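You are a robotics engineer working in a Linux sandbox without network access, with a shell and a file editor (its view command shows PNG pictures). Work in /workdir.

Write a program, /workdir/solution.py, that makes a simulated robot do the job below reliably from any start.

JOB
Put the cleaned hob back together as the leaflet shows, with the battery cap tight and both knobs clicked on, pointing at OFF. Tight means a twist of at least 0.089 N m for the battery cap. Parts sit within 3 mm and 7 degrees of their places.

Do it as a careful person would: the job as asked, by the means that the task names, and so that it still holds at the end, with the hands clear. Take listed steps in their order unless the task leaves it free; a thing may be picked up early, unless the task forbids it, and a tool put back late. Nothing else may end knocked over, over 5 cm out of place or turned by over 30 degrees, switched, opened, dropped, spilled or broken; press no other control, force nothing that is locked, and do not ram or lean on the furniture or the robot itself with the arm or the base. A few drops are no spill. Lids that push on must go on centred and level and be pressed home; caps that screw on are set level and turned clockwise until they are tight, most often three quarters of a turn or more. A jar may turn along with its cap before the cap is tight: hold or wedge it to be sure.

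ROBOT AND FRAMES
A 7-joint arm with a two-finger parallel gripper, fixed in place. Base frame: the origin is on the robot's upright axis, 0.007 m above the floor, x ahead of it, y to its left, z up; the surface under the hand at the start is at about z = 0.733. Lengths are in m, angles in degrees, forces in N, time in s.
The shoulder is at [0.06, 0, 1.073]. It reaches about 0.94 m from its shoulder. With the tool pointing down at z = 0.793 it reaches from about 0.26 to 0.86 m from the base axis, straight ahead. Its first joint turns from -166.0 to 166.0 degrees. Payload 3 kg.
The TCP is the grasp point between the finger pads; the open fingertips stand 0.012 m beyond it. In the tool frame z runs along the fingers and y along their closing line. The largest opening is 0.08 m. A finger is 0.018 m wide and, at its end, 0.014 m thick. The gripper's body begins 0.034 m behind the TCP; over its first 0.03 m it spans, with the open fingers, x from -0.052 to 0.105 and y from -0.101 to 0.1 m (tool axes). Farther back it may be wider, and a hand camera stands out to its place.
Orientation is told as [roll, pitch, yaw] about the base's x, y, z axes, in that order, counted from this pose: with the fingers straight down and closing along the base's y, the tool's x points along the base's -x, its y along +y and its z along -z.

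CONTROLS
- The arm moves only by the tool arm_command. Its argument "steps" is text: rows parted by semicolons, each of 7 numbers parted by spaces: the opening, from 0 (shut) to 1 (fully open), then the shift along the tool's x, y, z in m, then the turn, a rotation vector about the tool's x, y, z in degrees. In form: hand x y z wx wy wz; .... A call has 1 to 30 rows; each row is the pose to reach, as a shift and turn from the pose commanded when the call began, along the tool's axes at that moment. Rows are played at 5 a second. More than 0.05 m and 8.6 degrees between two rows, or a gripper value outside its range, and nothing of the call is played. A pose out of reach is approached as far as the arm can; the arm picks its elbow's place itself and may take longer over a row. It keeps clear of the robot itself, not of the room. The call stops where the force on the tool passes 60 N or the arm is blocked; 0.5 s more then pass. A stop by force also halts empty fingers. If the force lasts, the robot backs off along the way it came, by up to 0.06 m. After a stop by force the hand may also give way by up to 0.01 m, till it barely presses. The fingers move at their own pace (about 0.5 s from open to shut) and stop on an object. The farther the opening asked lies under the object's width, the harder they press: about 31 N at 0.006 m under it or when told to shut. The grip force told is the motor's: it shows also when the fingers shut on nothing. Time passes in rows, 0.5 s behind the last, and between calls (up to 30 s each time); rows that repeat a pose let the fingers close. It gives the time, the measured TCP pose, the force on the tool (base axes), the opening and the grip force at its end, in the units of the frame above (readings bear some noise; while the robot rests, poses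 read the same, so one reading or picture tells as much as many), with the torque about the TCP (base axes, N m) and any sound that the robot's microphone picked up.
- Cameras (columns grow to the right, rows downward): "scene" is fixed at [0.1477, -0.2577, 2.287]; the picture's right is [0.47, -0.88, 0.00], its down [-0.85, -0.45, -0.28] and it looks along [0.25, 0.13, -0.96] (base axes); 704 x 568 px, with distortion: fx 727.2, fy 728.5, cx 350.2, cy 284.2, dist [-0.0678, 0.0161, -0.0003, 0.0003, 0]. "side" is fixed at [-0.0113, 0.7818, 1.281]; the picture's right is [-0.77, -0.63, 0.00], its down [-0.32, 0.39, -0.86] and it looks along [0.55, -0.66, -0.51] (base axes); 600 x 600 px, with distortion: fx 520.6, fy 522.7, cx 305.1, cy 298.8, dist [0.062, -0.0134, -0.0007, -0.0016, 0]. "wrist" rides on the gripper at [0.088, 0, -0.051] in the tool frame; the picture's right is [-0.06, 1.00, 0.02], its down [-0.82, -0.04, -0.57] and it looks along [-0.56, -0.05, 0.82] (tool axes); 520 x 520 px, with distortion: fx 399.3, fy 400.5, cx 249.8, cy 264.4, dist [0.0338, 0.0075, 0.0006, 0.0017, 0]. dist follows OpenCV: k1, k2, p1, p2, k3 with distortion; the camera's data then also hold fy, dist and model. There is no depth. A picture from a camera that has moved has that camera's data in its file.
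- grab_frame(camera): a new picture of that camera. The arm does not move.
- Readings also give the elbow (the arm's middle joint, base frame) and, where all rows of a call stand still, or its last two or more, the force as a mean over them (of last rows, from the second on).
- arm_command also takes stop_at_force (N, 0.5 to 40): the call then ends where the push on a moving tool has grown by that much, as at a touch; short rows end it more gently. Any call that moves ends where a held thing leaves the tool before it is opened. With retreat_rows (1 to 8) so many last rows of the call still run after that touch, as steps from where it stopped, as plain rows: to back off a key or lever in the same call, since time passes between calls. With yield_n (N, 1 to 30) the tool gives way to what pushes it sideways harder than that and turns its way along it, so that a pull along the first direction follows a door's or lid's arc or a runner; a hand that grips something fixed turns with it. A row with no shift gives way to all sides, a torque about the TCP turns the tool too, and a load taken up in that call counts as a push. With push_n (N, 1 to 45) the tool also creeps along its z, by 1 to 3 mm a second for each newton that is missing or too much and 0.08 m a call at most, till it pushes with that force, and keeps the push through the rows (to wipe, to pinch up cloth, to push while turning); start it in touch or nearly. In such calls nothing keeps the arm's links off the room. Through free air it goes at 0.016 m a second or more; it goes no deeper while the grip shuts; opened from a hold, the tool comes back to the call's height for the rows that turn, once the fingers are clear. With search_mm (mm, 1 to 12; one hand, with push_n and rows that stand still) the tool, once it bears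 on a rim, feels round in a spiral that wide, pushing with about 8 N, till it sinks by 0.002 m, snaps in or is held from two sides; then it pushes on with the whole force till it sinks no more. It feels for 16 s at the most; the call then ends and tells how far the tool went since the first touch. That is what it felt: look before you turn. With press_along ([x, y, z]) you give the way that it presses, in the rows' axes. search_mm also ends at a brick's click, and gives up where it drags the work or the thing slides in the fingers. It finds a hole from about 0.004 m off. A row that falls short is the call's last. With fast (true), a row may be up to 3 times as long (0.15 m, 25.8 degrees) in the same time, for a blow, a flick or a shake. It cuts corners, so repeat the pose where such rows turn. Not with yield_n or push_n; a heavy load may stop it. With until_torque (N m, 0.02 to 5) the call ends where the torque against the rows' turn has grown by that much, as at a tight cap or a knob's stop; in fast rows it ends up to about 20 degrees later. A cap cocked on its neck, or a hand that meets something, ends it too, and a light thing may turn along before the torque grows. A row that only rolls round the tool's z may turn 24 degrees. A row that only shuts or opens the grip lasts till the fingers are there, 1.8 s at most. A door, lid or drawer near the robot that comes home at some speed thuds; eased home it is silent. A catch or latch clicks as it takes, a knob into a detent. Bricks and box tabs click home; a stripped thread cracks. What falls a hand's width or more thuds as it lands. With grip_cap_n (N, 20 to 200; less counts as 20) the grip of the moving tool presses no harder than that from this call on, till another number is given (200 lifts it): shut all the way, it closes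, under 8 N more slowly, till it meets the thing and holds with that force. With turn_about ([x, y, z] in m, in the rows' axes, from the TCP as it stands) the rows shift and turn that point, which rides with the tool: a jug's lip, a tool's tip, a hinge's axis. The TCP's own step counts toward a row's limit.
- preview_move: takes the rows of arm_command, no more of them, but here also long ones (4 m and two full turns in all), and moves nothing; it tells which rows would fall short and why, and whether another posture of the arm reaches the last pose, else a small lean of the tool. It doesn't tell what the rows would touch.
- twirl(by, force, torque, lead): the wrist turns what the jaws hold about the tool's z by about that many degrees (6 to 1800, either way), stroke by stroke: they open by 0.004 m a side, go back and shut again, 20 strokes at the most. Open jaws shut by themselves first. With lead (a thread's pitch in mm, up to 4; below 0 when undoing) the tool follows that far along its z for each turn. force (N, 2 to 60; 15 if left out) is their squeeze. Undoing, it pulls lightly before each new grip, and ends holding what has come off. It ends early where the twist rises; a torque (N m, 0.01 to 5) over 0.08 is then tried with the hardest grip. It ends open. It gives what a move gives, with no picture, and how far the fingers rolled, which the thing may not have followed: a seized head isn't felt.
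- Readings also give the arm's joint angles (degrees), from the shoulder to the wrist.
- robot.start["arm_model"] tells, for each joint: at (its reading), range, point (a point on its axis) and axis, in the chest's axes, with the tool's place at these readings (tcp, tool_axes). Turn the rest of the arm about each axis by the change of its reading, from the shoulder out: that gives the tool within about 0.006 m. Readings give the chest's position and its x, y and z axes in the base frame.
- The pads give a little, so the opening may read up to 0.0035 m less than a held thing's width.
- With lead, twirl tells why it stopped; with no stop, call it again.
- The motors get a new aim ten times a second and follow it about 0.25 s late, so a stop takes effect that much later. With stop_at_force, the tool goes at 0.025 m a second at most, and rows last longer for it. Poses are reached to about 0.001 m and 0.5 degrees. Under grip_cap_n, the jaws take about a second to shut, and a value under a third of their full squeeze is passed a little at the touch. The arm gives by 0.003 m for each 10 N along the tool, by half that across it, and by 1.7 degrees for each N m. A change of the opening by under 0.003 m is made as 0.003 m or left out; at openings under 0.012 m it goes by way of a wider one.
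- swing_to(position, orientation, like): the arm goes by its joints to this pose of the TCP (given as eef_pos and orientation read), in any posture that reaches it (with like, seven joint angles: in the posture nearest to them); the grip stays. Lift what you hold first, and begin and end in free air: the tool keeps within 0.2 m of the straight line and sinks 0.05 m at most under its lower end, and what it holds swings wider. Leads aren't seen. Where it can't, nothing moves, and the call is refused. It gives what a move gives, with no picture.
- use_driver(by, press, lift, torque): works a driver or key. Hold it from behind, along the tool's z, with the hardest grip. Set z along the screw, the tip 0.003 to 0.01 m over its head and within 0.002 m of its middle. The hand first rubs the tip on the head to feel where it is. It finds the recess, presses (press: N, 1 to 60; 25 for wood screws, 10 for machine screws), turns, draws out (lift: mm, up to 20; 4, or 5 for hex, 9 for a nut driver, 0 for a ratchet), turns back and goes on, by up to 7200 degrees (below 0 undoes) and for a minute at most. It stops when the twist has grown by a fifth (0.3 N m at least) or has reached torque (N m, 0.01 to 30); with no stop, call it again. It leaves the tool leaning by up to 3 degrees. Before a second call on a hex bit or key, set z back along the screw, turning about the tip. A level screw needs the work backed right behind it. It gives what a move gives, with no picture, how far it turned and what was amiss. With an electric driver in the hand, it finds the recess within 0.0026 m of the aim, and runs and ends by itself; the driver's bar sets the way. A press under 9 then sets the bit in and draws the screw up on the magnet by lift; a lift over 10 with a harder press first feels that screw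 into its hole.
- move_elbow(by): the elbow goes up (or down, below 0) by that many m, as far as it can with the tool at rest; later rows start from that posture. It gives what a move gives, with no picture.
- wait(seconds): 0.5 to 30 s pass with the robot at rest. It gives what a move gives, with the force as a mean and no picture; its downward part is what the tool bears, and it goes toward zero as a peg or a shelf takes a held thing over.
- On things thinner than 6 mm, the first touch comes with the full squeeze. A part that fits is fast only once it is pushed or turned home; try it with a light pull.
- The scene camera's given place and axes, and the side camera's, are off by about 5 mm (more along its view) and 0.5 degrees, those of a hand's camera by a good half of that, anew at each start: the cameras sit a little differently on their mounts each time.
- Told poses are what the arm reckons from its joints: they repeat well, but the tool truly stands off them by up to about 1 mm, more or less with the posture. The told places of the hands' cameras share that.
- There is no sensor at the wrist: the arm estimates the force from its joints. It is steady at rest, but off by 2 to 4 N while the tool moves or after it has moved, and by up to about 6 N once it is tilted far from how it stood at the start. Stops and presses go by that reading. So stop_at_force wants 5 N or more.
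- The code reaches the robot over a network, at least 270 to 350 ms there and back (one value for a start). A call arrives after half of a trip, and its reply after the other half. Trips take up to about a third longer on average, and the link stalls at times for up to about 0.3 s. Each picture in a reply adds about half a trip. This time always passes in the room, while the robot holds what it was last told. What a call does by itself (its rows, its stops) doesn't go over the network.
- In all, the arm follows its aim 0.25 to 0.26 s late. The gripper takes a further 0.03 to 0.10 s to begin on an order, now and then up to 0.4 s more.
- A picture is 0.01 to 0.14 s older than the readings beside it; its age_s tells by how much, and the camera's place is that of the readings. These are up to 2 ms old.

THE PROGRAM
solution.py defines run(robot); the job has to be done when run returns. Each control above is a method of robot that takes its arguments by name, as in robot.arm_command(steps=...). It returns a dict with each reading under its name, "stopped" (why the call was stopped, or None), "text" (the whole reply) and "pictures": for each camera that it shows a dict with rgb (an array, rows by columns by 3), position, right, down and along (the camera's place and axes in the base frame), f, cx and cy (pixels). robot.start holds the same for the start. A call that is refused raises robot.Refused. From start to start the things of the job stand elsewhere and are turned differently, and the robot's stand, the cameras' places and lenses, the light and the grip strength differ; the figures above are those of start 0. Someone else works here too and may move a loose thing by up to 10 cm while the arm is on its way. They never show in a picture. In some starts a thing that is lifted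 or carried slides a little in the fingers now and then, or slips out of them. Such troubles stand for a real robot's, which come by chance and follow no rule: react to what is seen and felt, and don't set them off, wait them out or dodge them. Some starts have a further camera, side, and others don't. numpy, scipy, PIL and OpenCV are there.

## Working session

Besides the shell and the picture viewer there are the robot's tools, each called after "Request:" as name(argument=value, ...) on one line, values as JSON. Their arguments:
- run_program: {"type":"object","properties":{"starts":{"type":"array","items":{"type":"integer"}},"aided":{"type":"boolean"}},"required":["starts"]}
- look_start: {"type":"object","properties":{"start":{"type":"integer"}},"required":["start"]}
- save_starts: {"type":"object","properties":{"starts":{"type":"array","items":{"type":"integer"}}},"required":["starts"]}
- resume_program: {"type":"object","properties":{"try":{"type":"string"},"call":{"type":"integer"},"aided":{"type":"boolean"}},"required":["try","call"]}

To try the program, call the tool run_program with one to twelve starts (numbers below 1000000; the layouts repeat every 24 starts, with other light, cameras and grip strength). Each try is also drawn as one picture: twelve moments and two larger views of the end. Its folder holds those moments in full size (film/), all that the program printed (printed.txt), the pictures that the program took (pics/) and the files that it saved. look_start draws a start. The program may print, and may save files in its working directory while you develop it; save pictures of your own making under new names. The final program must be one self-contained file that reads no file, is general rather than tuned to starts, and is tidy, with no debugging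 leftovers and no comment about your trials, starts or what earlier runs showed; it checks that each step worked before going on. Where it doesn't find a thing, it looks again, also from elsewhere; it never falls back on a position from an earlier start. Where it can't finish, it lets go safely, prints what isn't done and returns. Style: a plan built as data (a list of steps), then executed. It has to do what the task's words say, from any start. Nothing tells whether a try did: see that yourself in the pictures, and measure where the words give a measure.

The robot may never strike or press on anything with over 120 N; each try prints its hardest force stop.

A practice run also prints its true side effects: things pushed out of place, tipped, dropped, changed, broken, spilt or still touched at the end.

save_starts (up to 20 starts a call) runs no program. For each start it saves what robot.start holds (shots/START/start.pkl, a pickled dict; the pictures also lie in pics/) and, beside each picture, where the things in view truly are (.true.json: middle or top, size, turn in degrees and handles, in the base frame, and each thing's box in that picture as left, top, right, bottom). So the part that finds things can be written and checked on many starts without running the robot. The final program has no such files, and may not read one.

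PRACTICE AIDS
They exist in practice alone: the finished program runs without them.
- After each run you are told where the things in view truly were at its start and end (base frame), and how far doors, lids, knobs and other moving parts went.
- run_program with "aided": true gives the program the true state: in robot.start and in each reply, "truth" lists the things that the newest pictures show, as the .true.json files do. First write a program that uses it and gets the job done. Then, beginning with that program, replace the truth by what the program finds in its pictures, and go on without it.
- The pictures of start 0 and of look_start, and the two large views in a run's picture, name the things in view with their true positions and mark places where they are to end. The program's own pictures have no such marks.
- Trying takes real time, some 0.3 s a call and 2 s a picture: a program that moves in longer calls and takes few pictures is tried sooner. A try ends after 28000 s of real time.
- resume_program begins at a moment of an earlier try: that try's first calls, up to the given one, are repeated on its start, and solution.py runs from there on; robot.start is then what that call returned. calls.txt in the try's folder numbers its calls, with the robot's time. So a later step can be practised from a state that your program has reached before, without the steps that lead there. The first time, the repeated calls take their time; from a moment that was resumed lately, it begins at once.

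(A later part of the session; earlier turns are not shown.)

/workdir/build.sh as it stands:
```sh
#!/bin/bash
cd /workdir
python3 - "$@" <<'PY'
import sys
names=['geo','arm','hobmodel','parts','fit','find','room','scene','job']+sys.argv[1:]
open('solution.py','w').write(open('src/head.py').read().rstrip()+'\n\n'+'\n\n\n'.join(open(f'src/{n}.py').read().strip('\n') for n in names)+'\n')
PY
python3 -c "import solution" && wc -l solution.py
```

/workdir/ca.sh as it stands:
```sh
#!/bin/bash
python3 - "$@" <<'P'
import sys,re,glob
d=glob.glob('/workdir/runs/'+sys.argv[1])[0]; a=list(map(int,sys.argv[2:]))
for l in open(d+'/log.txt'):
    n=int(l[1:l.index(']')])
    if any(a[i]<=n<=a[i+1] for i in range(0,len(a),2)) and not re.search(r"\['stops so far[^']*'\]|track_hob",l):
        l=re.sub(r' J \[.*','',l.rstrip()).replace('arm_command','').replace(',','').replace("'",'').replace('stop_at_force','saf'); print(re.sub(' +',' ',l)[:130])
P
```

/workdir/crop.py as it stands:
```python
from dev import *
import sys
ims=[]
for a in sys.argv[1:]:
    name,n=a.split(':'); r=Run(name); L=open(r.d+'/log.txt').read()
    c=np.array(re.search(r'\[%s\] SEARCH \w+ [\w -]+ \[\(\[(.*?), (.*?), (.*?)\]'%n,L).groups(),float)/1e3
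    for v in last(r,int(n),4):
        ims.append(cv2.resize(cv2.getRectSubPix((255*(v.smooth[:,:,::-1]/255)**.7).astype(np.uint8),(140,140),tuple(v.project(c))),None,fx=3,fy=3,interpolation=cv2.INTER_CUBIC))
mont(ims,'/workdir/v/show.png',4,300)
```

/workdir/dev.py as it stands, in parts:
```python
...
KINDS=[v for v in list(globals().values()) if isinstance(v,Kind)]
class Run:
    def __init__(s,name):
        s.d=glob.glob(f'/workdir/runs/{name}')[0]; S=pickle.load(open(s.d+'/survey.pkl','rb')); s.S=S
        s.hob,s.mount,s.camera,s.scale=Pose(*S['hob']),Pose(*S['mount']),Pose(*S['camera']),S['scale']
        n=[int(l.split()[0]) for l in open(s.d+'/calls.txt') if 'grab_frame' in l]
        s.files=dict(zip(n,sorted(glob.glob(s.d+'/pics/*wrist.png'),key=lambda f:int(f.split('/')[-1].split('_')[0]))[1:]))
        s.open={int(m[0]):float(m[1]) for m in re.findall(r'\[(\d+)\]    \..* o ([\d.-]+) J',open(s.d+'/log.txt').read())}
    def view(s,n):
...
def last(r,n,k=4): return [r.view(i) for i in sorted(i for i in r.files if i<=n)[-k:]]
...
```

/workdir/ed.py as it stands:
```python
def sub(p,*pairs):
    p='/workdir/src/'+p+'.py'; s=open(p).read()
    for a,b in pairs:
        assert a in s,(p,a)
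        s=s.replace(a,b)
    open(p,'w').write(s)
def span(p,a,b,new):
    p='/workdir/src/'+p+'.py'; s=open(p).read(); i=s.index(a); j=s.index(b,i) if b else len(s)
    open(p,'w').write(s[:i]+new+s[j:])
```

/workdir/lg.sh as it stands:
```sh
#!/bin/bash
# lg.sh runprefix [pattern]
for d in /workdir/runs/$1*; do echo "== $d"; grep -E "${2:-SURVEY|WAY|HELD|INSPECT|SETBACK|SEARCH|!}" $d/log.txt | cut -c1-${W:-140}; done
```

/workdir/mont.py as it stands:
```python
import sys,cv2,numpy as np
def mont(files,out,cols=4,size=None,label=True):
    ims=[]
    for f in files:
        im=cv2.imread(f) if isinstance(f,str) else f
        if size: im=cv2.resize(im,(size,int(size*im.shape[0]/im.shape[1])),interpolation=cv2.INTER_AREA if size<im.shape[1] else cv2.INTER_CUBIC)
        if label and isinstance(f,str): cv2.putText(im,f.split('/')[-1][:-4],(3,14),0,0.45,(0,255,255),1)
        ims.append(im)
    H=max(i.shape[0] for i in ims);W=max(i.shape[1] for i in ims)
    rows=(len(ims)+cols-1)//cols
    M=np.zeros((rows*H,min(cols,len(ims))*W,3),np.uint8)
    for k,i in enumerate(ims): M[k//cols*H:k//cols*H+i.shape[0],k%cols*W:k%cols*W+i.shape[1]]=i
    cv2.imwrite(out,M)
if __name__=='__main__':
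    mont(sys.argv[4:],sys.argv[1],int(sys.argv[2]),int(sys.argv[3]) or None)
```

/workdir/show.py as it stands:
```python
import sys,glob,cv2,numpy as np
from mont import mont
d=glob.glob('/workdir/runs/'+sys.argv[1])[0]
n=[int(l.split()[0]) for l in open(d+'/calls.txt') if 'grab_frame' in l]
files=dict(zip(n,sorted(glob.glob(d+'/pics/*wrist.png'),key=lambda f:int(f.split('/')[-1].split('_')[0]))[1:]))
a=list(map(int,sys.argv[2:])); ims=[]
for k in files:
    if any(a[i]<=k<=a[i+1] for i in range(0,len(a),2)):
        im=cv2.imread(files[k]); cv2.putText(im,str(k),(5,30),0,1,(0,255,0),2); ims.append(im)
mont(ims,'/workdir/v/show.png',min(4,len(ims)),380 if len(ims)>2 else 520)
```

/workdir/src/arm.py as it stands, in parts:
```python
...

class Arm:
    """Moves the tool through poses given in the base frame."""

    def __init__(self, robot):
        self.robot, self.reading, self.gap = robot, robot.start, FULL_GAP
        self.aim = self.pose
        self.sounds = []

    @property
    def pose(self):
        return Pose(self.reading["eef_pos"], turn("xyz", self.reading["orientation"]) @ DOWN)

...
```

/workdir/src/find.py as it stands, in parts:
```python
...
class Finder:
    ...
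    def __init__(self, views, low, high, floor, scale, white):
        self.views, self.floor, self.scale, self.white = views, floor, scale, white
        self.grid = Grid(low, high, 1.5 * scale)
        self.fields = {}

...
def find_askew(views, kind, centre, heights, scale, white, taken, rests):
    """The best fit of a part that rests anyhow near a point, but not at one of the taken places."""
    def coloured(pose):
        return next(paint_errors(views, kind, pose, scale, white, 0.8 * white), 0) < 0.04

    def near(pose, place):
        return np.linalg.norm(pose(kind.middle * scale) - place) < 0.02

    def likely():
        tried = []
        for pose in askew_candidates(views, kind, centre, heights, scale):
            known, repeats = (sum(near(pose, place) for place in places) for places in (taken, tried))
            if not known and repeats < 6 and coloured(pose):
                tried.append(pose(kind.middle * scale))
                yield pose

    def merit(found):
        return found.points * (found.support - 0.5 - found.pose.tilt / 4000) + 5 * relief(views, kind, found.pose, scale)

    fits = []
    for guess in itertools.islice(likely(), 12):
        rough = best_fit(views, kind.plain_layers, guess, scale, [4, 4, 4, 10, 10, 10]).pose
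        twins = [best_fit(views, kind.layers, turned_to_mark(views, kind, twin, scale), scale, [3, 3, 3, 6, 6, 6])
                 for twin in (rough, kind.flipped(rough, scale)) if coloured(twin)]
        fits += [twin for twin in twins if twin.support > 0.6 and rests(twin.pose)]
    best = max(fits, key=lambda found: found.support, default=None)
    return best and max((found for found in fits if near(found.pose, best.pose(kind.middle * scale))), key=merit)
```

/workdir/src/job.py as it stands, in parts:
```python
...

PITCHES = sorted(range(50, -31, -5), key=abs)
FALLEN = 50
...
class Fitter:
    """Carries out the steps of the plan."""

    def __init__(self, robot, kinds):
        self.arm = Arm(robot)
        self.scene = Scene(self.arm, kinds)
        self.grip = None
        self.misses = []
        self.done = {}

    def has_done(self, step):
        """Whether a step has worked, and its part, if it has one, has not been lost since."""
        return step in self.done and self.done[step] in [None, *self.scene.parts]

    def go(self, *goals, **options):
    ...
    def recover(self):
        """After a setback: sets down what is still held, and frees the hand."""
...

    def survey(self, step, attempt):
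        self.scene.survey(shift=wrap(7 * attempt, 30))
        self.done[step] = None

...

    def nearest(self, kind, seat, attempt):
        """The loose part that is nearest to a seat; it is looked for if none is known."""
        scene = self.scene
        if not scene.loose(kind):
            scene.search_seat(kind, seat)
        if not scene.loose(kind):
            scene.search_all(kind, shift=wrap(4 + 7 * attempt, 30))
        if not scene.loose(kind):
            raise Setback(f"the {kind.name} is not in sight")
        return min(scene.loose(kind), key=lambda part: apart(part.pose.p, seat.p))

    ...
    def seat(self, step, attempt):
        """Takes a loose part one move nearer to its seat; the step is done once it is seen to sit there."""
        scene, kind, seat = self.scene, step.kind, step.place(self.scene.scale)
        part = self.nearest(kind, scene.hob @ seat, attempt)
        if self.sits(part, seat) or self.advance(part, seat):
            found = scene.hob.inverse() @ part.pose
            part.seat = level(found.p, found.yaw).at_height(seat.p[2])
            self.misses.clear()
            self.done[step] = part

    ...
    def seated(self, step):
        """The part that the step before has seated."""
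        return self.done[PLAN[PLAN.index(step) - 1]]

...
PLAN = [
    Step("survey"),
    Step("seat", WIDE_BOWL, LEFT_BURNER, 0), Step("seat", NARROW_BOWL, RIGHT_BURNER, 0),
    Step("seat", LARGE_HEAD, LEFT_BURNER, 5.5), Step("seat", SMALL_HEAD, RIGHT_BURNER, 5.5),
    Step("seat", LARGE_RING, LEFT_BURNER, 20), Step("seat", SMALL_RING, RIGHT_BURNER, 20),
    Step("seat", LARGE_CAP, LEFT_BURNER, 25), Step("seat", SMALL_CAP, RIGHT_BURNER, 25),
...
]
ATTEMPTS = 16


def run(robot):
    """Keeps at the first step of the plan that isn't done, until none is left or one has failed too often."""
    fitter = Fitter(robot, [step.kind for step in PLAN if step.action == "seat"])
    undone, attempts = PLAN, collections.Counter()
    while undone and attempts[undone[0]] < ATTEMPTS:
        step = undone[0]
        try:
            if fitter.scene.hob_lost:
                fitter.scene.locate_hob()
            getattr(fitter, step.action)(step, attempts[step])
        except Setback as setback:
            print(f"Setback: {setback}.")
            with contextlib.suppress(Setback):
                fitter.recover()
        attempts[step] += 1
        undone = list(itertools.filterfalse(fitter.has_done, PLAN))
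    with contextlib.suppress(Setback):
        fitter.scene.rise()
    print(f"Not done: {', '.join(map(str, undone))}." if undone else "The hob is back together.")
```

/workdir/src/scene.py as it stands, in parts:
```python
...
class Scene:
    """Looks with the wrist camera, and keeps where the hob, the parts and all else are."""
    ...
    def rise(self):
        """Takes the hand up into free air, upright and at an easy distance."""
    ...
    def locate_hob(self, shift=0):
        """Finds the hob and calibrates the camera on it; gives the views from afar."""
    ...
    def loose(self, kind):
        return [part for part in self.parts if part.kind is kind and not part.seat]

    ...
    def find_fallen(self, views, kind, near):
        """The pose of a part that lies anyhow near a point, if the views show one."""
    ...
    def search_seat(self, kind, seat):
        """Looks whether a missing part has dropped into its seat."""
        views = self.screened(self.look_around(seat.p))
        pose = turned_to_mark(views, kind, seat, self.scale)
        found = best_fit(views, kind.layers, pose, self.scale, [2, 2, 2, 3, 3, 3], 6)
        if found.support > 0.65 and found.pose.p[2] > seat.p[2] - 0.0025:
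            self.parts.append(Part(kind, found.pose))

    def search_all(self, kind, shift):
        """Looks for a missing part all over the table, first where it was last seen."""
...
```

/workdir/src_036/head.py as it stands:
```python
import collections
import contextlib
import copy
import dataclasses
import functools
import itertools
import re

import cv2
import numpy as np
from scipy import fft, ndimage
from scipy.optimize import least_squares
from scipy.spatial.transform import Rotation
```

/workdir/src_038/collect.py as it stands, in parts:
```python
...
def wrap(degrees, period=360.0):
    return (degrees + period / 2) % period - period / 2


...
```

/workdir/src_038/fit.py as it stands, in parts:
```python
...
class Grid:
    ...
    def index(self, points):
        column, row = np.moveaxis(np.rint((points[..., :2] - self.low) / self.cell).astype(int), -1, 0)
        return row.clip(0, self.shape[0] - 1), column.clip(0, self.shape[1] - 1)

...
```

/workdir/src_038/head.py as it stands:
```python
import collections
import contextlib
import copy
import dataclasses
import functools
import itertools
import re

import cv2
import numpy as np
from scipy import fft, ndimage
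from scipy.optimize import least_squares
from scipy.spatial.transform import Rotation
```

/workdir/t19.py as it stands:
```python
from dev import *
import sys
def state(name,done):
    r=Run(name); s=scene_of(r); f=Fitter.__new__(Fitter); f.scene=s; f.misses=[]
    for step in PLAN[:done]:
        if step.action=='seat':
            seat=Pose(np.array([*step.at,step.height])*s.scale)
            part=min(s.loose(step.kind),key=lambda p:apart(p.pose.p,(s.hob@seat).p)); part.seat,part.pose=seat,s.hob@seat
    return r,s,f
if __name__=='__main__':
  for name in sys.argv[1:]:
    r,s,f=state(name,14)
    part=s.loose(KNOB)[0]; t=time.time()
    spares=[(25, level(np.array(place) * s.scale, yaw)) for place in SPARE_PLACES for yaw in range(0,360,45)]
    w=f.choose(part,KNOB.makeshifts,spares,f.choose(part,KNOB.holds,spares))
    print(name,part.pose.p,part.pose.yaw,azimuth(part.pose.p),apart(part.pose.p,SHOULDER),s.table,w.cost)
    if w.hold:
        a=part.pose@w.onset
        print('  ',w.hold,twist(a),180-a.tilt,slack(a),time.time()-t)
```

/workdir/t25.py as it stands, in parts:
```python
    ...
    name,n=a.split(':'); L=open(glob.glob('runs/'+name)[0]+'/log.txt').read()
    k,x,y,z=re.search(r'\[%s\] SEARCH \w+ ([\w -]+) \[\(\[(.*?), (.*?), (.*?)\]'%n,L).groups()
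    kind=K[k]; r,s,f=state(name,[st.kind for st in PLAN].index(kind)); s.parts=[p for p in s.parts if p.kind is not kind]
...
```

```bash
cd /workdir && cat > t26.py <<'E'
from t19 import *
import dev
K={k.name:k for k in KINDS}
_b=dev.best_fit
def bf(views,layers,pose,scale,spread,*a):
    r=_b(views,layers,pose,scale,spread,*a)
    if spread[0]==4: print('   ',(pose(kind.middle*scale)*1e3).round(),round(pose.tilt),'->',(r.pose.p*1e3).round(),round(r.pose.tilt),round(r.support,2))
    return r
dev.best_fit=bf
for a in sys.argv[1:]:
    name,n=a.split(':'); L=open(glob.glob('runs/'+name)[0]+'/log.txt').read()
    k,x,y,z=re.search(r'\[%s\] SEARCH \w+ ([\w -]+) \[\(\[(.*?), (.*?), (.*?)\]'%n,L).groups()
    kind=K[k]; r,s,f=state(name,[st.kind for st in PLAN].index(kind)); s.parts=[p for p in s.parts if p.kind is not kind]
    print(re.findall(r'\[%s\] +askew \d'%n,L))
    c=np.array([x,y,z],float)/1e3; p=s.find_fallen(last(r,int(n),4),kind,c); print(a,p and p.tilt)
E
python3 t26.py 038_start171:344 038_start184:378
```

```text
['[344]   askew 4']
    [337. -59. 829.] 39 -> [337. -72. 815.] 47 0.34
    [337. -80. 829.] 39 -> [337. -68. 815.] 35 0.37
    [337. -55. 825.] 59 -> [337. -73. 816.] 58 0.36
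    [343. -70. 833.] 20 -> [337. -70. 814.] 16 0.45
    [338. -55. 809.] 118 -> [337. -73. 822.] 122 0.38
    [332. -71. 833.] 20 -> [338. -70. 815.] 15 0.4
    [340. -52. 817.] 79 -> [337. -74. 817.] 75 0.32
    [336. -78. 813.] 98 -> [337. -56. 821.] 104 0.3
    [321. -67. 817.] 98 -> [340. -70. 819.] 103 0.33
    [340. -54. 813.] 98 -> [337. -74. 821.] 102 0.36
038_start171:344 None
['[378]   askew 4']
    [ 669. -335.  758.] 25 -> [ 669. -330.  748.] 22 0.55
    [ 668. -335.  758.] 25 -> [ 665. -334.  748.] 22 0.52
    [ 671. -336.  762.] 102 -> [ 664. -326.  762.] 97 0.52
    [ 669. -335.  758.] 25 -> [ 669. -330.  748.] 21 0.55
    [ 669. -336.  758.] 51 -> [ 663. -329.  756.] 58 0.53
    [ 669. -336.  762.] 76 -> [ 677. -345.  761.] 91 0.55
038_start184:378 None
```

```bash
cd /workdir && cat > e.py <<'E'
from ed import *
sub('find',('repeats < 6','repeats < 12'),('''    for guess in itertools.islice(likely(), 12):
''','''    for count, guess in enumerate(itertools.islice(likely(), 18)):
        if count >= 6 and any(found.support > 0.8 for found in fits):
            break
'''))
sub('arm',('''class Arm:''','''class Impasse(Exception):
    """Trying again won't help."""


class Arm:'''))
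span('job','''    def nearest(''','''        return min(scene.loose''','''    def nearest(self, kind, seat):
        """The loose part that is nearest to a seat; it is looked for if none is known."""
        scene = self.scene
        for shift in (4, -9, 13):
            if not scene.loose(kind):
                scene.search_seat(kind, seat)
            if not scene.loose(kind):
                scene.search_all(kind, shift)
        if not scene.loose(kind):
            raise Impasse(f"the {kind.name} is nowhere in sight")
''')
sub('job',('self.nearest(kind, scene.hob @ seat, attempt)','self.nearest(kind, scene.hob @ seat)'),
('''    def survey(self, step, attempt):
        self.scene.survey(shift=wrap(7 * attempt, 30))
''','''    def attempt(self, step):
        """Has one go at a step."""
        if self.attempts[step] == ATTEMPTS:
            raise Impasse(f"too many attempts to {step}")
        try:
            if self.scene.hob_lost:
                self.scene.locate_hob()
            getattr(self, step.action)(step)
        except Setback as setback:
            print(f"Setback: {setback}.")
            with contextlib.suppress(Setback):
                self.recover()
        self.attempts[step] += 1

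    def survey(self, step):
        self.scene.survey(shift=wrap(7 * self.attempts[step], 30))
'''),('self, step, attempt)','self, step)'),
('''        self.done = {}

    def has_done(self, step):
        """Whether a step has worked, and its part, if it has one, has not been lost since."""
        return step in self.done and self.done[step] in [None, *self.scene.parts]
''','''        self.attempts = collections.Counter()
        self.done = {}      # the steps that were seen to have worked, each with its part

    def undone(self):
        """The steps that haven't worked yet, or whose parts have been lost since."""
        return [step for step in self.plan if step not in self.done or self.done[step] not in [None, *self.scene.parts]]
'''),
('''    def __init__(self, robot, kinds):
        self.arm = Arm(robot)
        self.scene = Scene(self.arm, kinds)
''','''    def __init__(self, robot, plan):
        self.arm, self.plan = Arm(robot), plan
        self.scene = Scene(self.arm, [step.kind for step in plan if step.action == "seat"])
'''),
('self.done[PLAN[PLAN.index(step) - 1]]','self.done[self.plan[self.plan.index(step) - 1]]'),
('PITCHES = ','ATTEMPTS = 16\nPITCHES = '))
span('job','''ATTEMPTS = 16


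def run''',None,'''

def run(robot):
    fitter = Fitter(robot, PLAN)
    try:
        while fitter.undone():
            fitter.attempt(fitter.undone()[0])
        print("The hob is back together.")
    except Impasse as impasse:
        print(f"Stopping: {impasse}. Not done: {', '.join(map(str, fitter.undone()))}.")
    with contextlib.suppress(Setback):
        fitter.scene.rise()
''')
sub('res',('Fitter(robot, [step.kind for step in PLAN if step.action == "seat"])','Fitter(robot, PLAN)'))
E
PYTHONPATH=. python3 e.py && python3 t26.py 038_start171:344 038_start184:378
```

```text
['[344]   askew 4']
    [337. -59. 829.] 39 -> [337. -72. 815.] 47 0.34
    [337. -80. 829.] 39 -> [337. -68. 815.] 35 0.37
    [337. -55. 825.] 59 -> [337. -73. 816.] 58 0.36
    [343. -70. 833.] 20 -> [337. -70. 814.] 16 0.45
    [338. -55. 809.] 118 -> [337. -73. 822.] 122 0.38
    [332. -71. 833.] 20 -> [338. -70. 815.] 15 0.4
    [340. -52. 817.] 79 -> [337. -74. 817.] 75 0.32
    [336. -78. 813.] 98 -> [337. -56. 821.] 104 0.3
    [321. -67. 817.] 98 -> [340. -70. 819.] 103 0.33
    [340. -54. 813.] 98 -> [337. -74. 821.] 102 0.36
    [342. -55. 825.] 59 -> [337. -72. 816.] 50 0.29
038_start171:344 None
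['[378]   askew 4']
    [ 669. -335.  758.] 25 -> [ 669. -330.  748.] 22 0.55
    [ 668. -335.  758.] 25 -> [ 665. -334.  748.] 22 0.52
    [ 671. -336.  762.] 102 -> [ 664. -326.  762.] 97 0.52
    [ 669. -335.  758.] 25 -> [ 669. -330.  748.] 21 0.55
    [ 669. -336.  758.] 51 -> [ 663. -329.  756.] 58 0.53
    [ 669. -336.  762.] 76 -> [ 677. -345.  761.] 91 0.55
    [ 669. -336.  758.] 76 -> [ 679. -329.  761.] 90 0.86
038_start184:378 90.83934854720133
```

```bash
cd /workdir && ./build.sh dbg x4 && python3 -c "import solution" && python3 -m pyflakes solution.py 2>&1 | head
```

```text
1986 solution.py
python3.13: No module named pyflakes
```

Request:
run_program(starts=[177,187,194,195,199,203])

```text
start 177: the program ran to its end; ended at 2344 s after 863 calls; force stops 1, the hardest at 60 N; side effects: none; picture: runs/039_start177/film.png
truly, at the start (base frame, m): demonstration hob middle [0.421, -0.035, 0.792], turned -104.0 degrees; wide-holed drip bowl middle [0.594, 0.326, 0.751], turned -173.0 degrees; large burner head middle [0.64, -0.229, 0.753], turned -25.0 degrees; large flame ring middle [0.725, 0.38, 0.75], turned -154.0 degrees; large burner cap middle [0.712, -0.457, 0.751], turned -66.0 degrees; pan support middle [0.375, 0.316, 0.773], turned -97.0 degrees; narrow-holed drip bowl middle [0.551, -0.409, 0.751], turned -79.0 degrees; small burner head middle [0.724, -0.366, 0.753], turned -172.0 degrees; small flame ring middle [0.586, 0.547, 0.75], turned 120.0 degrees; small burner cap middle [0.769, 0.257, 0.751], turned 67.0 degrees; pan support middle [0.338, -0.362, 0.773], turned -101.0 degrees; spark battery middle [0.296, -0.486, 0.769], turned -132.0 degrees; gas knob middle [0.543, -0.542, 0.757], turned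 179.0 degrees; gas knob middle [0.478, 0.473, 0.757], turned -177.0 degrees; battery cap middle [0.383, 0.491, 0.756], turned -61.0 degrees
truly, at the end (base frame, m): demonstration hob middle [0.421, -0.035, 0.792], turned -104.0 degrees; wide-holed drip bowl middle [0.485, 0.058, 0.82], turned 148.0 degrees; large burner head middle [0.484, 0.057, 0.829], turned -105.0 degrees; large flame ring middle [0.486, 0.057, 0.839], turned 165.0 degrees; large burner cap middle [0.486, 0.057, 0.846], turned -81.0 degrees; pan support middle [0.375, 0.316, 0.773], turned -97.0 degrees; narrow-holed drip bowl middle [0.434, -0.145, 0.82], turned -82.0 degrees; small burner head middle [0.434, -0.145, 0.829], turned -104.0 degrees; small flame ring middle [0.434, -0.144, 0.839], turned 46.0 degrees; small burner cap middle [0.433, -0.144, 0.846], turned 23.0 degrees; pan support middle [0.338, -0.362, 0.773], turned -101.0 degrees; spark battery middle [0.317, -0.008, 0.808], turned 124.0 degrees; gas knob middle [0.343, 0.093, 0.828], turned -105.0 degrees; gas knob middle [0.496, 0.461, 0.761], turned 10.0 degrees; battery cap middle [0.317, -0.008, 0.827], turned -89.0 degrees
Setback: the arm stopped: stopped in row 6: the held thing left the tool; the commanded pose is now the measured one.
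Setback: dropped on purpose: left the tool battery.
Setback: dropped on purpose: left the tool knob.
Setback: the arm stopped: stopped in row 18: the held thing left the tool; the commanded pose is now the measured one.
Stopping: the knob is nowhere in sight. Not done: seat the knob, press the knob, review the work, seat the pan support, seat the pan support, review the work.

start 187: the program ran to its end; ended at 2015 s after 848 calls; force stops 0; side effects: hob support small was dropped, not set down; hob cap small was dropped, not set down; hob ring large was dropped, not set down; picture: runs/039_start187/film.png
truly, at the start (base frame, m): demonstration hob middle [0.342, 0.323, 0.783], turned -47.0 degrees; wide-holed drip bowl middle [0.4, 0.798, 0.743], turned -40.0 degrees; large burner head middle [0.497, 0.501, 0.746], turned -8.0 degrees; large flame ring middle [0.887, 0.155, 0.742], turned -166.0 degrees; large burner cap middle [0.248, 0.717, 0.744], turned -29.0 degrees; pan support middle [0.07, 0.53, 0.765], turned -57.0 degrees; narrow-holed drip bowl middle [0.64, 0.111, 0.743], turned -170.0 degrees; small burner head middle [0.827, 0.043, 0.746], turned -72.0 degrees; small flame ring middle [0.649, 0.357, 0.742], turned 170.0 degrees; small burner cap middle [0.578, 0.355, 0.744], turned -48.0 degrees; pan support middle [0.5, 0.002, 0.765], turned -52.0 degrees; spark battery middle [0.516, -0.143, 0.761], turned 65.0 degrees; gas knob middle [0.757, 0.019, 0.749], turned -144.0 degrees; gas knob middle [0.122, 0.715, 0.749], turned 176.0 degrees; battery cap middle [-0.03, 0.611, 0.748], turned 4.0 degrees
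truly, at the end (base frame, m): demonstration hob middle [0.342, 0.323, 0.783], turned -47.0 degrees; wide-holed drip bowl middle [0.303, 0.423, 0.81], turned -73.0 degrees; large burner head middle [0.301, 0.421, 0.818], turned -47.0 degrees; large flame ring middle [0.302, 0.422, 0.828], turned -12.0 degrees; large burner cap middle [0.303, 0.422, 0.835], turned -46.0 degrees; pan support middle [0.302, 0.422, 0.831], turned -47.0 degrees; narrow-holed drip bowl middle [0.438, 0.275, 0.81], turned -128.0 degrees; small burner head middle [0.438, 0.274, 0.818], turned -47.0 degrees; small flame ring middle [0.438, 0.275, 0.828], turned -141.0 degrees; small burner cap middle [0.437, 0.274, 0.835], turned -31.0 degrees; pan support middle [0.437, 0.275, 0.831], turned -48.0 degrees; spark battery middle [0.266, 0.253, 0.799], turned 3.0 degrees; gas knob middle [0.334, 0.18, 0.817], turned -50.0 degrees; gas knob middle [0.199, 0.327, 0.817], turned -49.0 degrees; battery cap middle [0.266, 0.253, 0.817], turned 9.0 degrees
Setback: dropped on purpose: left the tool large flame ring.
Setback: dropped on purpose: left the tool small flame ring.
Setback: dropped on purpose: left the tool small burner cap.
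Setback: the arm stopped: stopped in row 4: the held thing left the tool; the commanded pose is now the measured one.
Setback: the arm stopped: stopped in row 11: the held thing left the tool; the commanded pose is now the measured one.
Setback: dropped on purpose: left the tool knob.
Setback: dropped on purpose: left the tool knob.
Setback: dropped on purpose: left the tool pan support.
The hob is back together.

start 194: the program ran to its end; ended at 3272 s after 1330 calls; force stops 0; side effects: none; picture: runs/039_start194/film.png
truly, at the start (base frame, m): demonstration hob middle [0.547, 0.019, 0.787], turned -1.0 degrees; wide-holed drip bowl middle [0.6, -0.365, 0.747], turned -103.0 degrees; large burner head middle [0.724, 0.571, 0.749], turned -2.0 degrees; large flame ring middle [0.837, -0.392, 0.746], turned 161.0 degrees; large burner cap middle [0.723, -0.197, 0.747], turned 96.0 degrees; pan support middle [0.386, 0.347, 0.768], turned -110.0 degrees; narrow-holed drip bowl middle [0.577, 0.25, 0.747], turned -61.0 degrees; small burner head middle [0.623, 0.448, 0.749], turned -70.0 degrees; small flame ring middle [0.722, 0.361, 0.746], turned 3.0 degrees; small burner cap middle [0.524, 0.567, 0.747], turned -81.0 degrees; pan support middle [0.428, -0.38, 0.768], turned 84.0 degrees; spark battery middle [0.411, -0.539, 0.764], turned 145.0 degrees; gas knob middle [0.529, 0.448, 0.753], turned 89.0 degrees; gas knob middle [0.541, -0.559, 0.753], turned 125.0 degrees; battery cap middle [0.683, -0.534, 0.752], turned 142.0 degrees
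truly, at the end (base frame, m): demonstration hob middle [0.547, 0.019, 0.787], turned -1.0 degrees; wide-holed drip bowl middle [0.446, 0.059, 0.814], turned -51.0 degrees; large burner head middle [0.445, 0.058, 0.822], turned 0.0 degrees; large flame ring middle [0.446, 0.059, 0.833], turned 55.0 degrees; large burner cap middle [0.446, 0.059, 0.84], turned 81.0 degrees; pan support middle [0.386, 0.347, 0.768], turned -110.0 degrees; narrow-holed drip bowl middle [0.648, 0.057, 0.814], turned -136.0 degrees; small burner head middle [0.648, 0.057, 0.822], turned -1.0 degrees; small flame ring middle [0.648, 0.057, 0.833], turned 2.0 degrees; small burner cap middle [0.648, 0.057, 0.84], turned -126.0 degrees; pan support middle [0.428, -0.38, 0.768], turned 84.0 degrees; spark battery middle [0.546, -0.085, 0.803], turned 10.0 degrees; gas knob middle [0.647, -0.086, 0.822], turned 3.0 degrees; gas knob middle [0.444, -0.084, 0.822], turned 2.0 degrees; battery cap middle [0.546, -0.085, 0.821], turned -73.0 degrees; hob leaflet middle [0.924, 0.008, 0.864], turned -87.0 degrees
Setback: dropped on purpose: left the tool wide-holed drip bowl.
Setback: the arm stopped: stopped in row 5: the held thing left the tool; the commanded pose is now the measured one.
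Setback: dropped on purpose: left the tool battery.
Setback: the arm stopped: stopped in row 10: the held thing left the tool; the commanded pose is now the measured one.
Setback: dropped on purpose: left the tool battery cap.
Setback: dropped on purpose: left the tool knob.
Setback: dropped on purpose: left the tool knob.
Setback: the knob has not clicked on pointing at OFF.
Setback: the knob has not clicked on pointing at OFF.
Setback: the knob has not clicked on pointing at OFF.
Setback: the knob has not clicked on pointing at OFF.
Setback: the knob has not clicked on pointing at OFF.
Setback: the knob has not clicked on pointing at OFF.
Setback: the knob has not clicked on pointing at OFF.
Setback: the fingers missed the knob.
Setback: the fingers missed the knob.
Setback: the knob is no longer where it was.
Setback: the knob has not clicked on pointing at OFF.
Setback: the knob has not clicked on pointing at OFF.
Setback: the knob has not clicked on pointing at OFF.
Setback: the knob has not clicked on pointing at OFF.
Setback: the knob has not clicked on pointing at OFF.
Setback: the knob has not clicked on pointing at OFF.
Stopping: too many attempts to seat the knob. Not done: seat the knob, press the knob, review the work, seat the pan support, seat the pan support, review the work.

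start 195: the simulator could not run this start; take another

start 199: the program ran to its end; ended at 1991 s after 820 calls; force stops 0; side effects: none; picture: runs/039_start199/film.png
truly, at the start (base frame, m): demonstration hob middle [0.431, 0.036, 0.784], turned -89.0 degrees; wide-holed drip bowl middle [0.637, 0.346, 0.746], turned -173.0 degrees; large burner head middle [0.65, 0.116, 0.748], turned 93.0 degrees; large flame ring middle [0.625, 0.478, 0.745], turned -158.0 degrees; large burner cap middle [0.717, -0.153, 0.746], turned -84.0 degrees; pan support middle [0.35, 0.384, 0.767], turned -84.0 degrees; narrow-holed drip bowl middle [0.659, -0.35, 0.746], turned -97.0 degrees; small burner head middle [0.706, -0.498, 0.748], turned 42.0 degrees; small flame ring middle [0.464, 0.499, 0.745], turned 33.0 degrees; small burner cap middle [0.787, 0.386, 0.746], turned 100.0 degrees; pan support middle [0.429, -0.298, 0.767], turned -85.0 degrees; spark battery middle [0.445, -0.525, 0.762], turned -155.0 degrees; gas knob middle [0.358, 0.522, 0.751], turned -109.0 degrees; gas knob middle [0.529, -0.477, 0.751], turned 135.0 degrees; battery cap middle [0.859, -0.34, 0.75], turned -115.0 degrees; hob leaflet middle [0.889, 0.065, 0.872], turned -84.0 degrees
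truly, at the end (base frame, m): demonstration hob middle [0.43, 0.037, 0.784], turned -89.0 degrees; wide-holed drip bowl middle [0.466, 0.136, 0.811], turned 170.0 degrees; large burner head middle [0.466, 0.136, 0.819], turned -89.0 degrees; large flame ring middle [0.467, 0.136, 0.829], turned 142.0 degrees; large burner cap middle [0.467, 0.136, 0.836], turned -54.0 degrees; pan support middle [0.467, 0.136, 0.832], turned -89.0 degrees; narrow-holed drip bowl middle [0.47, -0.061, 0.811], turned -100.0 degrees; small burner head middle [0.468, -0.061, 0.819], turned -92.0 degrees; small flame ring middle [0.469, -0.061, 0.829], turned -38.0 degrees; small burner cap middle [0.469, -0.062, 0.836], turned 167.0 degrees; pan support middle [0.469, -0.06, 0.832], turned -89.0 degrees; spark battery middle [0.329, 0.035, 0.8], turned -125.0 degrees; gas knob middle [0.328, 0.133, 0.818], turned -92.0 degrees; gas knob middle [0.331, -0.063, 0.818], turned -88.0 degrees; battery cap middle [0.329, 0.035, 0.818], turned 104.0 degrees
Setback: dropped on purpose: left the tool wide-holed drip bowl.
Setback: the narrow-holed drip bowl is no longer where it was.
Setback: dropped on purpose: left the tool narrow-holed drip bowl.
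Setback: dropped on purpose: left the tool small burner cap.
Setback: the fingers met something beside the small burner cap.
Setback: dropped on purpose: left the tool battery.
Setback: dropped on purpose: left the tool knob.
Setback: dropped on purpose: left the tool pan support.
The hob is back together.

start 203: the program ran to its end; ended at 619 s after 276 calls; force stops 0; side effects: none; picture: runs/039_start203/film.png
truly, at the start (base frame, m): demonstration hob middle [0.438, 0.101, 0.798], turned -91.0 degrees; wide-holed drip bowl middle [0.667, -0.211, 0.757], turned -108.0 degrees; large burner head middle [0.692, -0.044, 0.759], turned -41.0 degrees; large flame ring middle [0.784, -0.2, 0.756], turned -115.0 degrees; large burner cap middle [0.638, 0.14, 0.757], turned -135.0 degrees; pan support middle [0.343, 0.452, 0.779], turned -85.0 degrees; narrow-holed drip bowl middle [0.587, 0.458, 0.757], turned -95.0 degrees; small burner head middle [0.725, -0.34, 0.759], turned -169.0 degrees; small flame ring middle [0.747, 0.423, 0.756], turned 99.0 degrees; small burner cap middle [0.403, 0.592, 0.757], turned 158.0 degrees; pan support middle [0.37, -0.332, 0.779], turned -170.0 degrees; spark battery middle [0.346, -0.479, 0.775], turned 10.0 degrees; gas knob middle [0.584, -0.477, 0.763], turned -154.0 degrees; gas knob middle [0.895, -0.146, 0.763], turned 126.0 degrees; battery cap middle [0.259, 0.585, 0.762], turned 105.0 degrees
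truly, at the end (base frame, m): demonstration hob middle [0.438, 0.101, 0.798], turned -91.0 degrees; wide-holed drip bowl middle [0.561, -0.131, 0.803], turned -120.0 degrees; large burner head middle [0.692, -0.044, 0.759], turned -41.0 degrees; large flame ring middle [0.784, -0.2, 0.756], turned -115.0 degrees; large burner cap middle [0.638, 0.14, 0.757], turned -135.0 degrees; pan support middle [0.343, 0.452, 0.779], turned -85.0 degrees; narrow-holed drip bowl middle [0.587, 0.458, 0.757], turned -95.0 degrees; small burner head middle [0.725, -0.34, 0.759], turned -169.0 degrees; small flame ring middle [0.747, 0.423, 0.756], turned 99.0 degrees; small burner cap middle [0.403, 0.592, 0.757], turned 158.0 degrees; pan support middle [0.37, -0.332, 0.779], turned -170.0 degrees; spark battery middle [0.346, -0.479, 0.775], turned 10.0 degrees; gas knob middle [0.584, -0.477, 0.763], turned -154.0 degrees; gas knob middle [0.895, -0.146, 0.763], turned 126.0 degrees; battery cap middle [0.259, 0.585, 0.762], turned 105.0 degrees; jet cleaners box middle [0.937, -0.356, 0.775], turned -112.0 degrees
Setback: the wide-holed drip bowl is no longer where it was.
Setback: dropped on purpose: left the tool wide-holed drip bowl.
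Stopping: the wide-holed drip bowl is nowhere in sight. Not done: seat the wide-holed drip bowl, seat the narrow-holed drip bowl, seat the large burner head, seat the small burner head, seat the large flame ring, seat the small flame ring, seat the large burner cap, seat the small burner cap, seat the battery, seat the battery cap, tighten the battery cap, seat the knob, press the knob, seat the knob, press the knob, review the work, seat the pan support, seat the pan support, review the work.
```

```bash
cd /workdir && W=150 ./lg.sh 039_start177 'WAY|INSPECT|SETBACK|SEARCH|TOPP|limit' | tail -19 | head -12; W=150 ./lg.sh 039_start194 'WAY|INSPECT|SETBACK|SEARCH|TOPP|heard' | grep -A26 -m1 "WAY knob"; grep -h -E "fit confirm 4|REVIEW" runs/039_start1{87,99}/log.txt | sed 's/.* d \[/[/; s/\[0. 0. 0.\]//; s/\[-*0. *-*0. *-*0.\] sup//; s/\/....//' | tr '\n' ' ' | sed 's/  */ /g; s/REVIEW[^]]*]/\n/g'
```

```text
[558] WAY knob [ 543.  -541.2  744. ] cost 25 width 33 lean 0>0 twist 47->49 slack 74 cpu 0.6 [-168. -100.    0.] 
[583] INSPECT knob True [ 0.4 -0.5  0.1] [ 0.  0. -2.]
[583] WAY knob [365.4 151.2 813.4] cost 21 width 33 lean 35>35 twist 47->58 slack 145 cpu 0.8 [-105.  -108.     3.3] 
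[606] INSPECT knob True [ 0.2 -0.2 -0.4] [ 0.3 -0.3 -0.7]
[626] INSPECT knob True [-0.1  0.1 -0.4] [ 0.4 -0.2 -0.3]
[638] SEARCH search_seat knob [] cpu 2
[687] SEARCH search_near knob [] cpu 120
[697] SEARCH search_near knob [] cpu 125
[697] SEARCH search_all knob [] cpu 1265
[710] SEARCH search_seat knob [] cpu 2
[760] SEARCH search_near knob [] cpu 119
[770] SEARCH search_near knob [] cpu 143
[667] WAY knob [ 541.2 -559.6  740.5] cost 2 width 33 lean 0>0 twist 174->12 slack 61 cpu 0.5 [-105.  -108.     3.3] 
[680] TOPPLE knob 5 23 0 [  14.5 -471.4   59.9]
[681]   ! ['heard: thud'] 
[682] SETBACK in carry dropped on purpose: left the tool knob
[696] SEARCH search_near knob [([530.0, 448.0, 741.0], 0), ([610.0, -455.0, 759.0], 125)] cpu 14
[696] WAY knob [ 609.9 -454.7  759.1] cost 50 width 36 lean 50>55 twist 102->89 slack 88 cpu 0.4 [-169.1 -104.3    6.6] 
[725] SEARCH search_near knob [([530.0, 448.0, 741.0], 0), ([381.0, -81.0, 808.0], 0)] cpu 14
[725] WAY knob [381.3 -80.7 808. ] cost 2 width 33 lean 0>0 twist 88->192 slack 35 cpu 0.5 [-105.  -108.     3.3] 
[747] INSPECT knob True [ 0.5  0.1 -0.2] [-0.1 -0.1 -3.4]
[769]   ! ['heard: snap'] 
[777] INSPECT knob True [-0.2  0.2 -0.5] [-0.1  0.3  1.5]
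[777] WAY knob [530.  447.9 740.5] cost 3 width 33 lean 0>0 twist 46->8 slack 149 cpu 0.5 [ 105.  -108.     3.3] 
[790] TOPPLE knob 11 28 20 [-56.6 187.9  59.5]
[791]   ! ['heard: thud'] 
[792] SETBACK in carry dropped on purpose: left the tool knob
[816] SEARCH search_near knob [([404.0, 202.0, 759.0], 125)] cpu 29
[816] WAY none knob [404.  202.3 758.6] 125
[816] WAY knob [404.  202.3 758.6] cost 43 width 40 lean 15>15 twist 48->82 slack 151 cpu 0.9 [105.8 286.7 -50.7] 
[843] SEARCH search_near knob [([652.0, 296.0, 759.0], 125)] cpu 15
[843] WAY knob [651.7 295.8 758.9] cost 50 width 36 lean 50>55 twist 69->97 slack 46 cpu 0.4 [ 168.  -104.4    6.5] 
[872] SEARCH search_near knob [([708.0, -83.0, 808.0], 0)] cpu 15
[872] WAY knob [707.6 -83.1 808. ] cost 2 width 33 lean 0>0 twist 99->188 slack 153 cpu 0.5 [ 105.  -108.     3.3] 
[894] INSPECT knob True [ 0.4 -0.1 -0.1] [ 0.3 -0.   0.8]
[917]   ! ['heard: snap'] 
[935] SEARCH search_near knob [([647.0, -85.0, 808.0], 0)] cpu 15
[935] INSPECT knob False [-0.2  0.1 -0.6] [ -0.  -0. -99.]
[935] SETBACK in press the knob has not clicked on pointing at OFF
[-0.1 -0.1 0. ] sup 0.61 n 668 [ 0.1 -0.1 0. ] sup 0.63 n 423 [-0.4 0.3 0. ] sup 0.76 n 570 [-0.2 -0.1 0. ] sup 0.65 n 449 [ 0.5 -0.4 0. ] sup 0.63 n 664 [ 0.6 -0.3 0. ] sup 0.69 n 440 [ 0.4 -0.1 0. ] sup 0.81 n 364 [0.1 0.2 0. ] sup 0.92 n 379 [765] 
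 [0.1 0.2 0. ] sup 0.72 n 2181 [-0.3 0. 0. ] sup 0.63 n 578 [-0.2 -0.4 0. ] sup 0.70 n 350 [-0.5 0.2 0. ] sup 0.73 n 489 [-0.4 -0.1 0. ] sup 0.63 n 395 [ 0.5 -0.5 0. ] sup 0.66 n 564 [ 0.1 -0.1 0. ] sup 0.78 n 2147 [ 0.5 -0.3 0. ] sup 0.69 n 382 [0.3 0. 0. ] sup 0.79 n 303 [0.2 0.1 0. ] sup 0.92 n 356 [847] 
 [ 0.5 -0.2 0. ] sup 0.72 n 732 [0.5 0.8 0. ] sup 0.72 n 430 [ 0.4 -0.8 0. ] sup 0.88 n 484 [0.2 0.1 0. ] sup 0.90 n 535 [0. 0.1 0. ] sup 0.70 n 739 [-0.3 -1.2 0. ] sup 0.62 n 466 [-0.5 -0.8 0. ] sup 0.87 n 405 [0.2 0. 0. ] sup 0.85 n 395 [759] 
 [ 0.3 -0.1 0. ] sup 0.75 n 2277 [ 0.6 -0.1 0. ] sup 0.67 n 646 [0.5 0.8 0. ] sup 0.75 n 374 [ 0.5 -0.8 0. ] sup 0.88 n 391 [0.3 0.1 0. ] sup 0.90 n 474 [-0.1 -0.1 0. ] sup 0.65 n 646 [ 0.1 -0.6 0. ] sup 0.80 n 2481 [-0.5 -1.3 0. ] sup 0.64 n 406 [-0.5 -1. 0. ] sup 0.88 n 367 [ 0.1 -0.1 0. ] sup 0.81 n 383 [819] 
 
```

```bash
cd /workdir && W=150 ./lg.sh 039_start177 'WAY|SETBACK|SEARCH|TOPP|limit|askew' | grep -A14 -m1 "WAY knob"; grep -B2 "limit" runs/039_start177/log.txt | cut -c1-150; ./ca.sh 039_start194 920 935 | grep -v '\] \. '; W=150 ./lg.sh 039_start194 'INSPECT|heard' | tail -n +24 | head -8; python3 show.py 039_start194 923 925
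```

```text
[493] WAY knob [477.4 472.9 744. ] cost 6 width 33 lean 5>5 twist -46->58 slack 156 cpu 0.6 [-105.  -108.     3.3] 
[506] TOPPLE knob 2 25 30 [-486.7  -52.    61.1]
[508] SETBACK in carry dropped on purpose: left the tool knob
[522]   askew 4 [481.3 448.2 813.4] (array([441.9, 439.2, 743.6]), 1, np.float64(0.96))
[522] SEARCH search_near knob [([543.0, -541.0, 744.0], 0), ([442.0, 439.0, 744.0], 0)] cpu 15
[522] WAY knob [441.9 439.2 744. ] cost 31 width 36 lean 10>10 twist 196->-37 slack 242 cpu 0.9 [-105.  -108.     3.3] 
[534] SETBACK in carry the arm stopped: stopped in row 18: the held thing left the tool; the commanded pose is now the measured one
[548]   askew 4 [567.7 421.5 813.4] None
[548]   askew 4 [717.7 421.5 813.4] None
[548]   askew 4 [642.7 551.4 813.4] None
[548]   askew 4 [492.7 551.4 813.4] (array([498.3, 448.4, 761.4]), 91, np.float64(0.64))
[558]   askew 4 [498.3 448.4 813.4] None
[558]   askew 4 [417.7 421.5 813.4] None
[558]   askew 4 [492.7 291.6 813.4] None
[558]   askew 4 [642.7 291.6 813.4] None
[414]    . arm_command  995.3 [0.3172, -0.0079, 0.8497] [0.0, 14.9, 15.8] F [-0.7, -1.5, 3.4] M 0.01 o 0.0296 J [34, -16, -41, 171, -26, 39, 3]
[415]    . arm_command {'stop_at_force': 7} 999.4 [0.3181, -0.0083, 0.8347] [0.0, 15.0, 15.8] F [-1.7, -2.0, 5.9] M -0.14 o 0.0296 J [36, -12, -42, 17
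[415]   ! ['stopped in row 15: the force on the tool passed its limit at 60 N (the'] 
[925] fit measure 2 search 20 d [-0. 0.1 0.6] [0.7 0.5 2.1] sup 0.42/0.46 n 268
[935] askew 4 [646.9 -85.6 808. ] (array([647.1 -85.5 809.7]) 1 np.float64(0.96))
[935] SEARCH search_near knob [([647.0 -85.0 808.0] 0)] cpu 15
[935] INSPECT knob False [-0.2 0.1 -0.6] [ -0. -0. -99.]
[935] SETBACK in press the knob has not clicked on pointing at OFF
[935] INSPECT knob False [-0.2  0.1 -0.6] [ -0.  -0. -99.]
[965] INSPECT knob False [-0.  -0.1  0.1] [  -0.   -0. -102.]
[995] INSPECT knob False [ 0.1 -0.  -0.2] [  -0.   -0. -102.]
[1025] INSPECT knob False [-0.2  0.1  0.2] [ -0.  -0. -96.]
[1055] INSPECT knob False [-0.  -0.   0.1] [ -0.  -0. -93.]
[1085] INSPECT knob False [-0.1 -0.1 -0.1] [ -0.  -0. -99.]
[1105] INSPECT knob False [-0.3  0.2 -0.3] [   0.     2.4 -100.9]
[1177] INSPECT knob False [ 0.2 -0.   0.4] [  -0.   -0. -105.]
```

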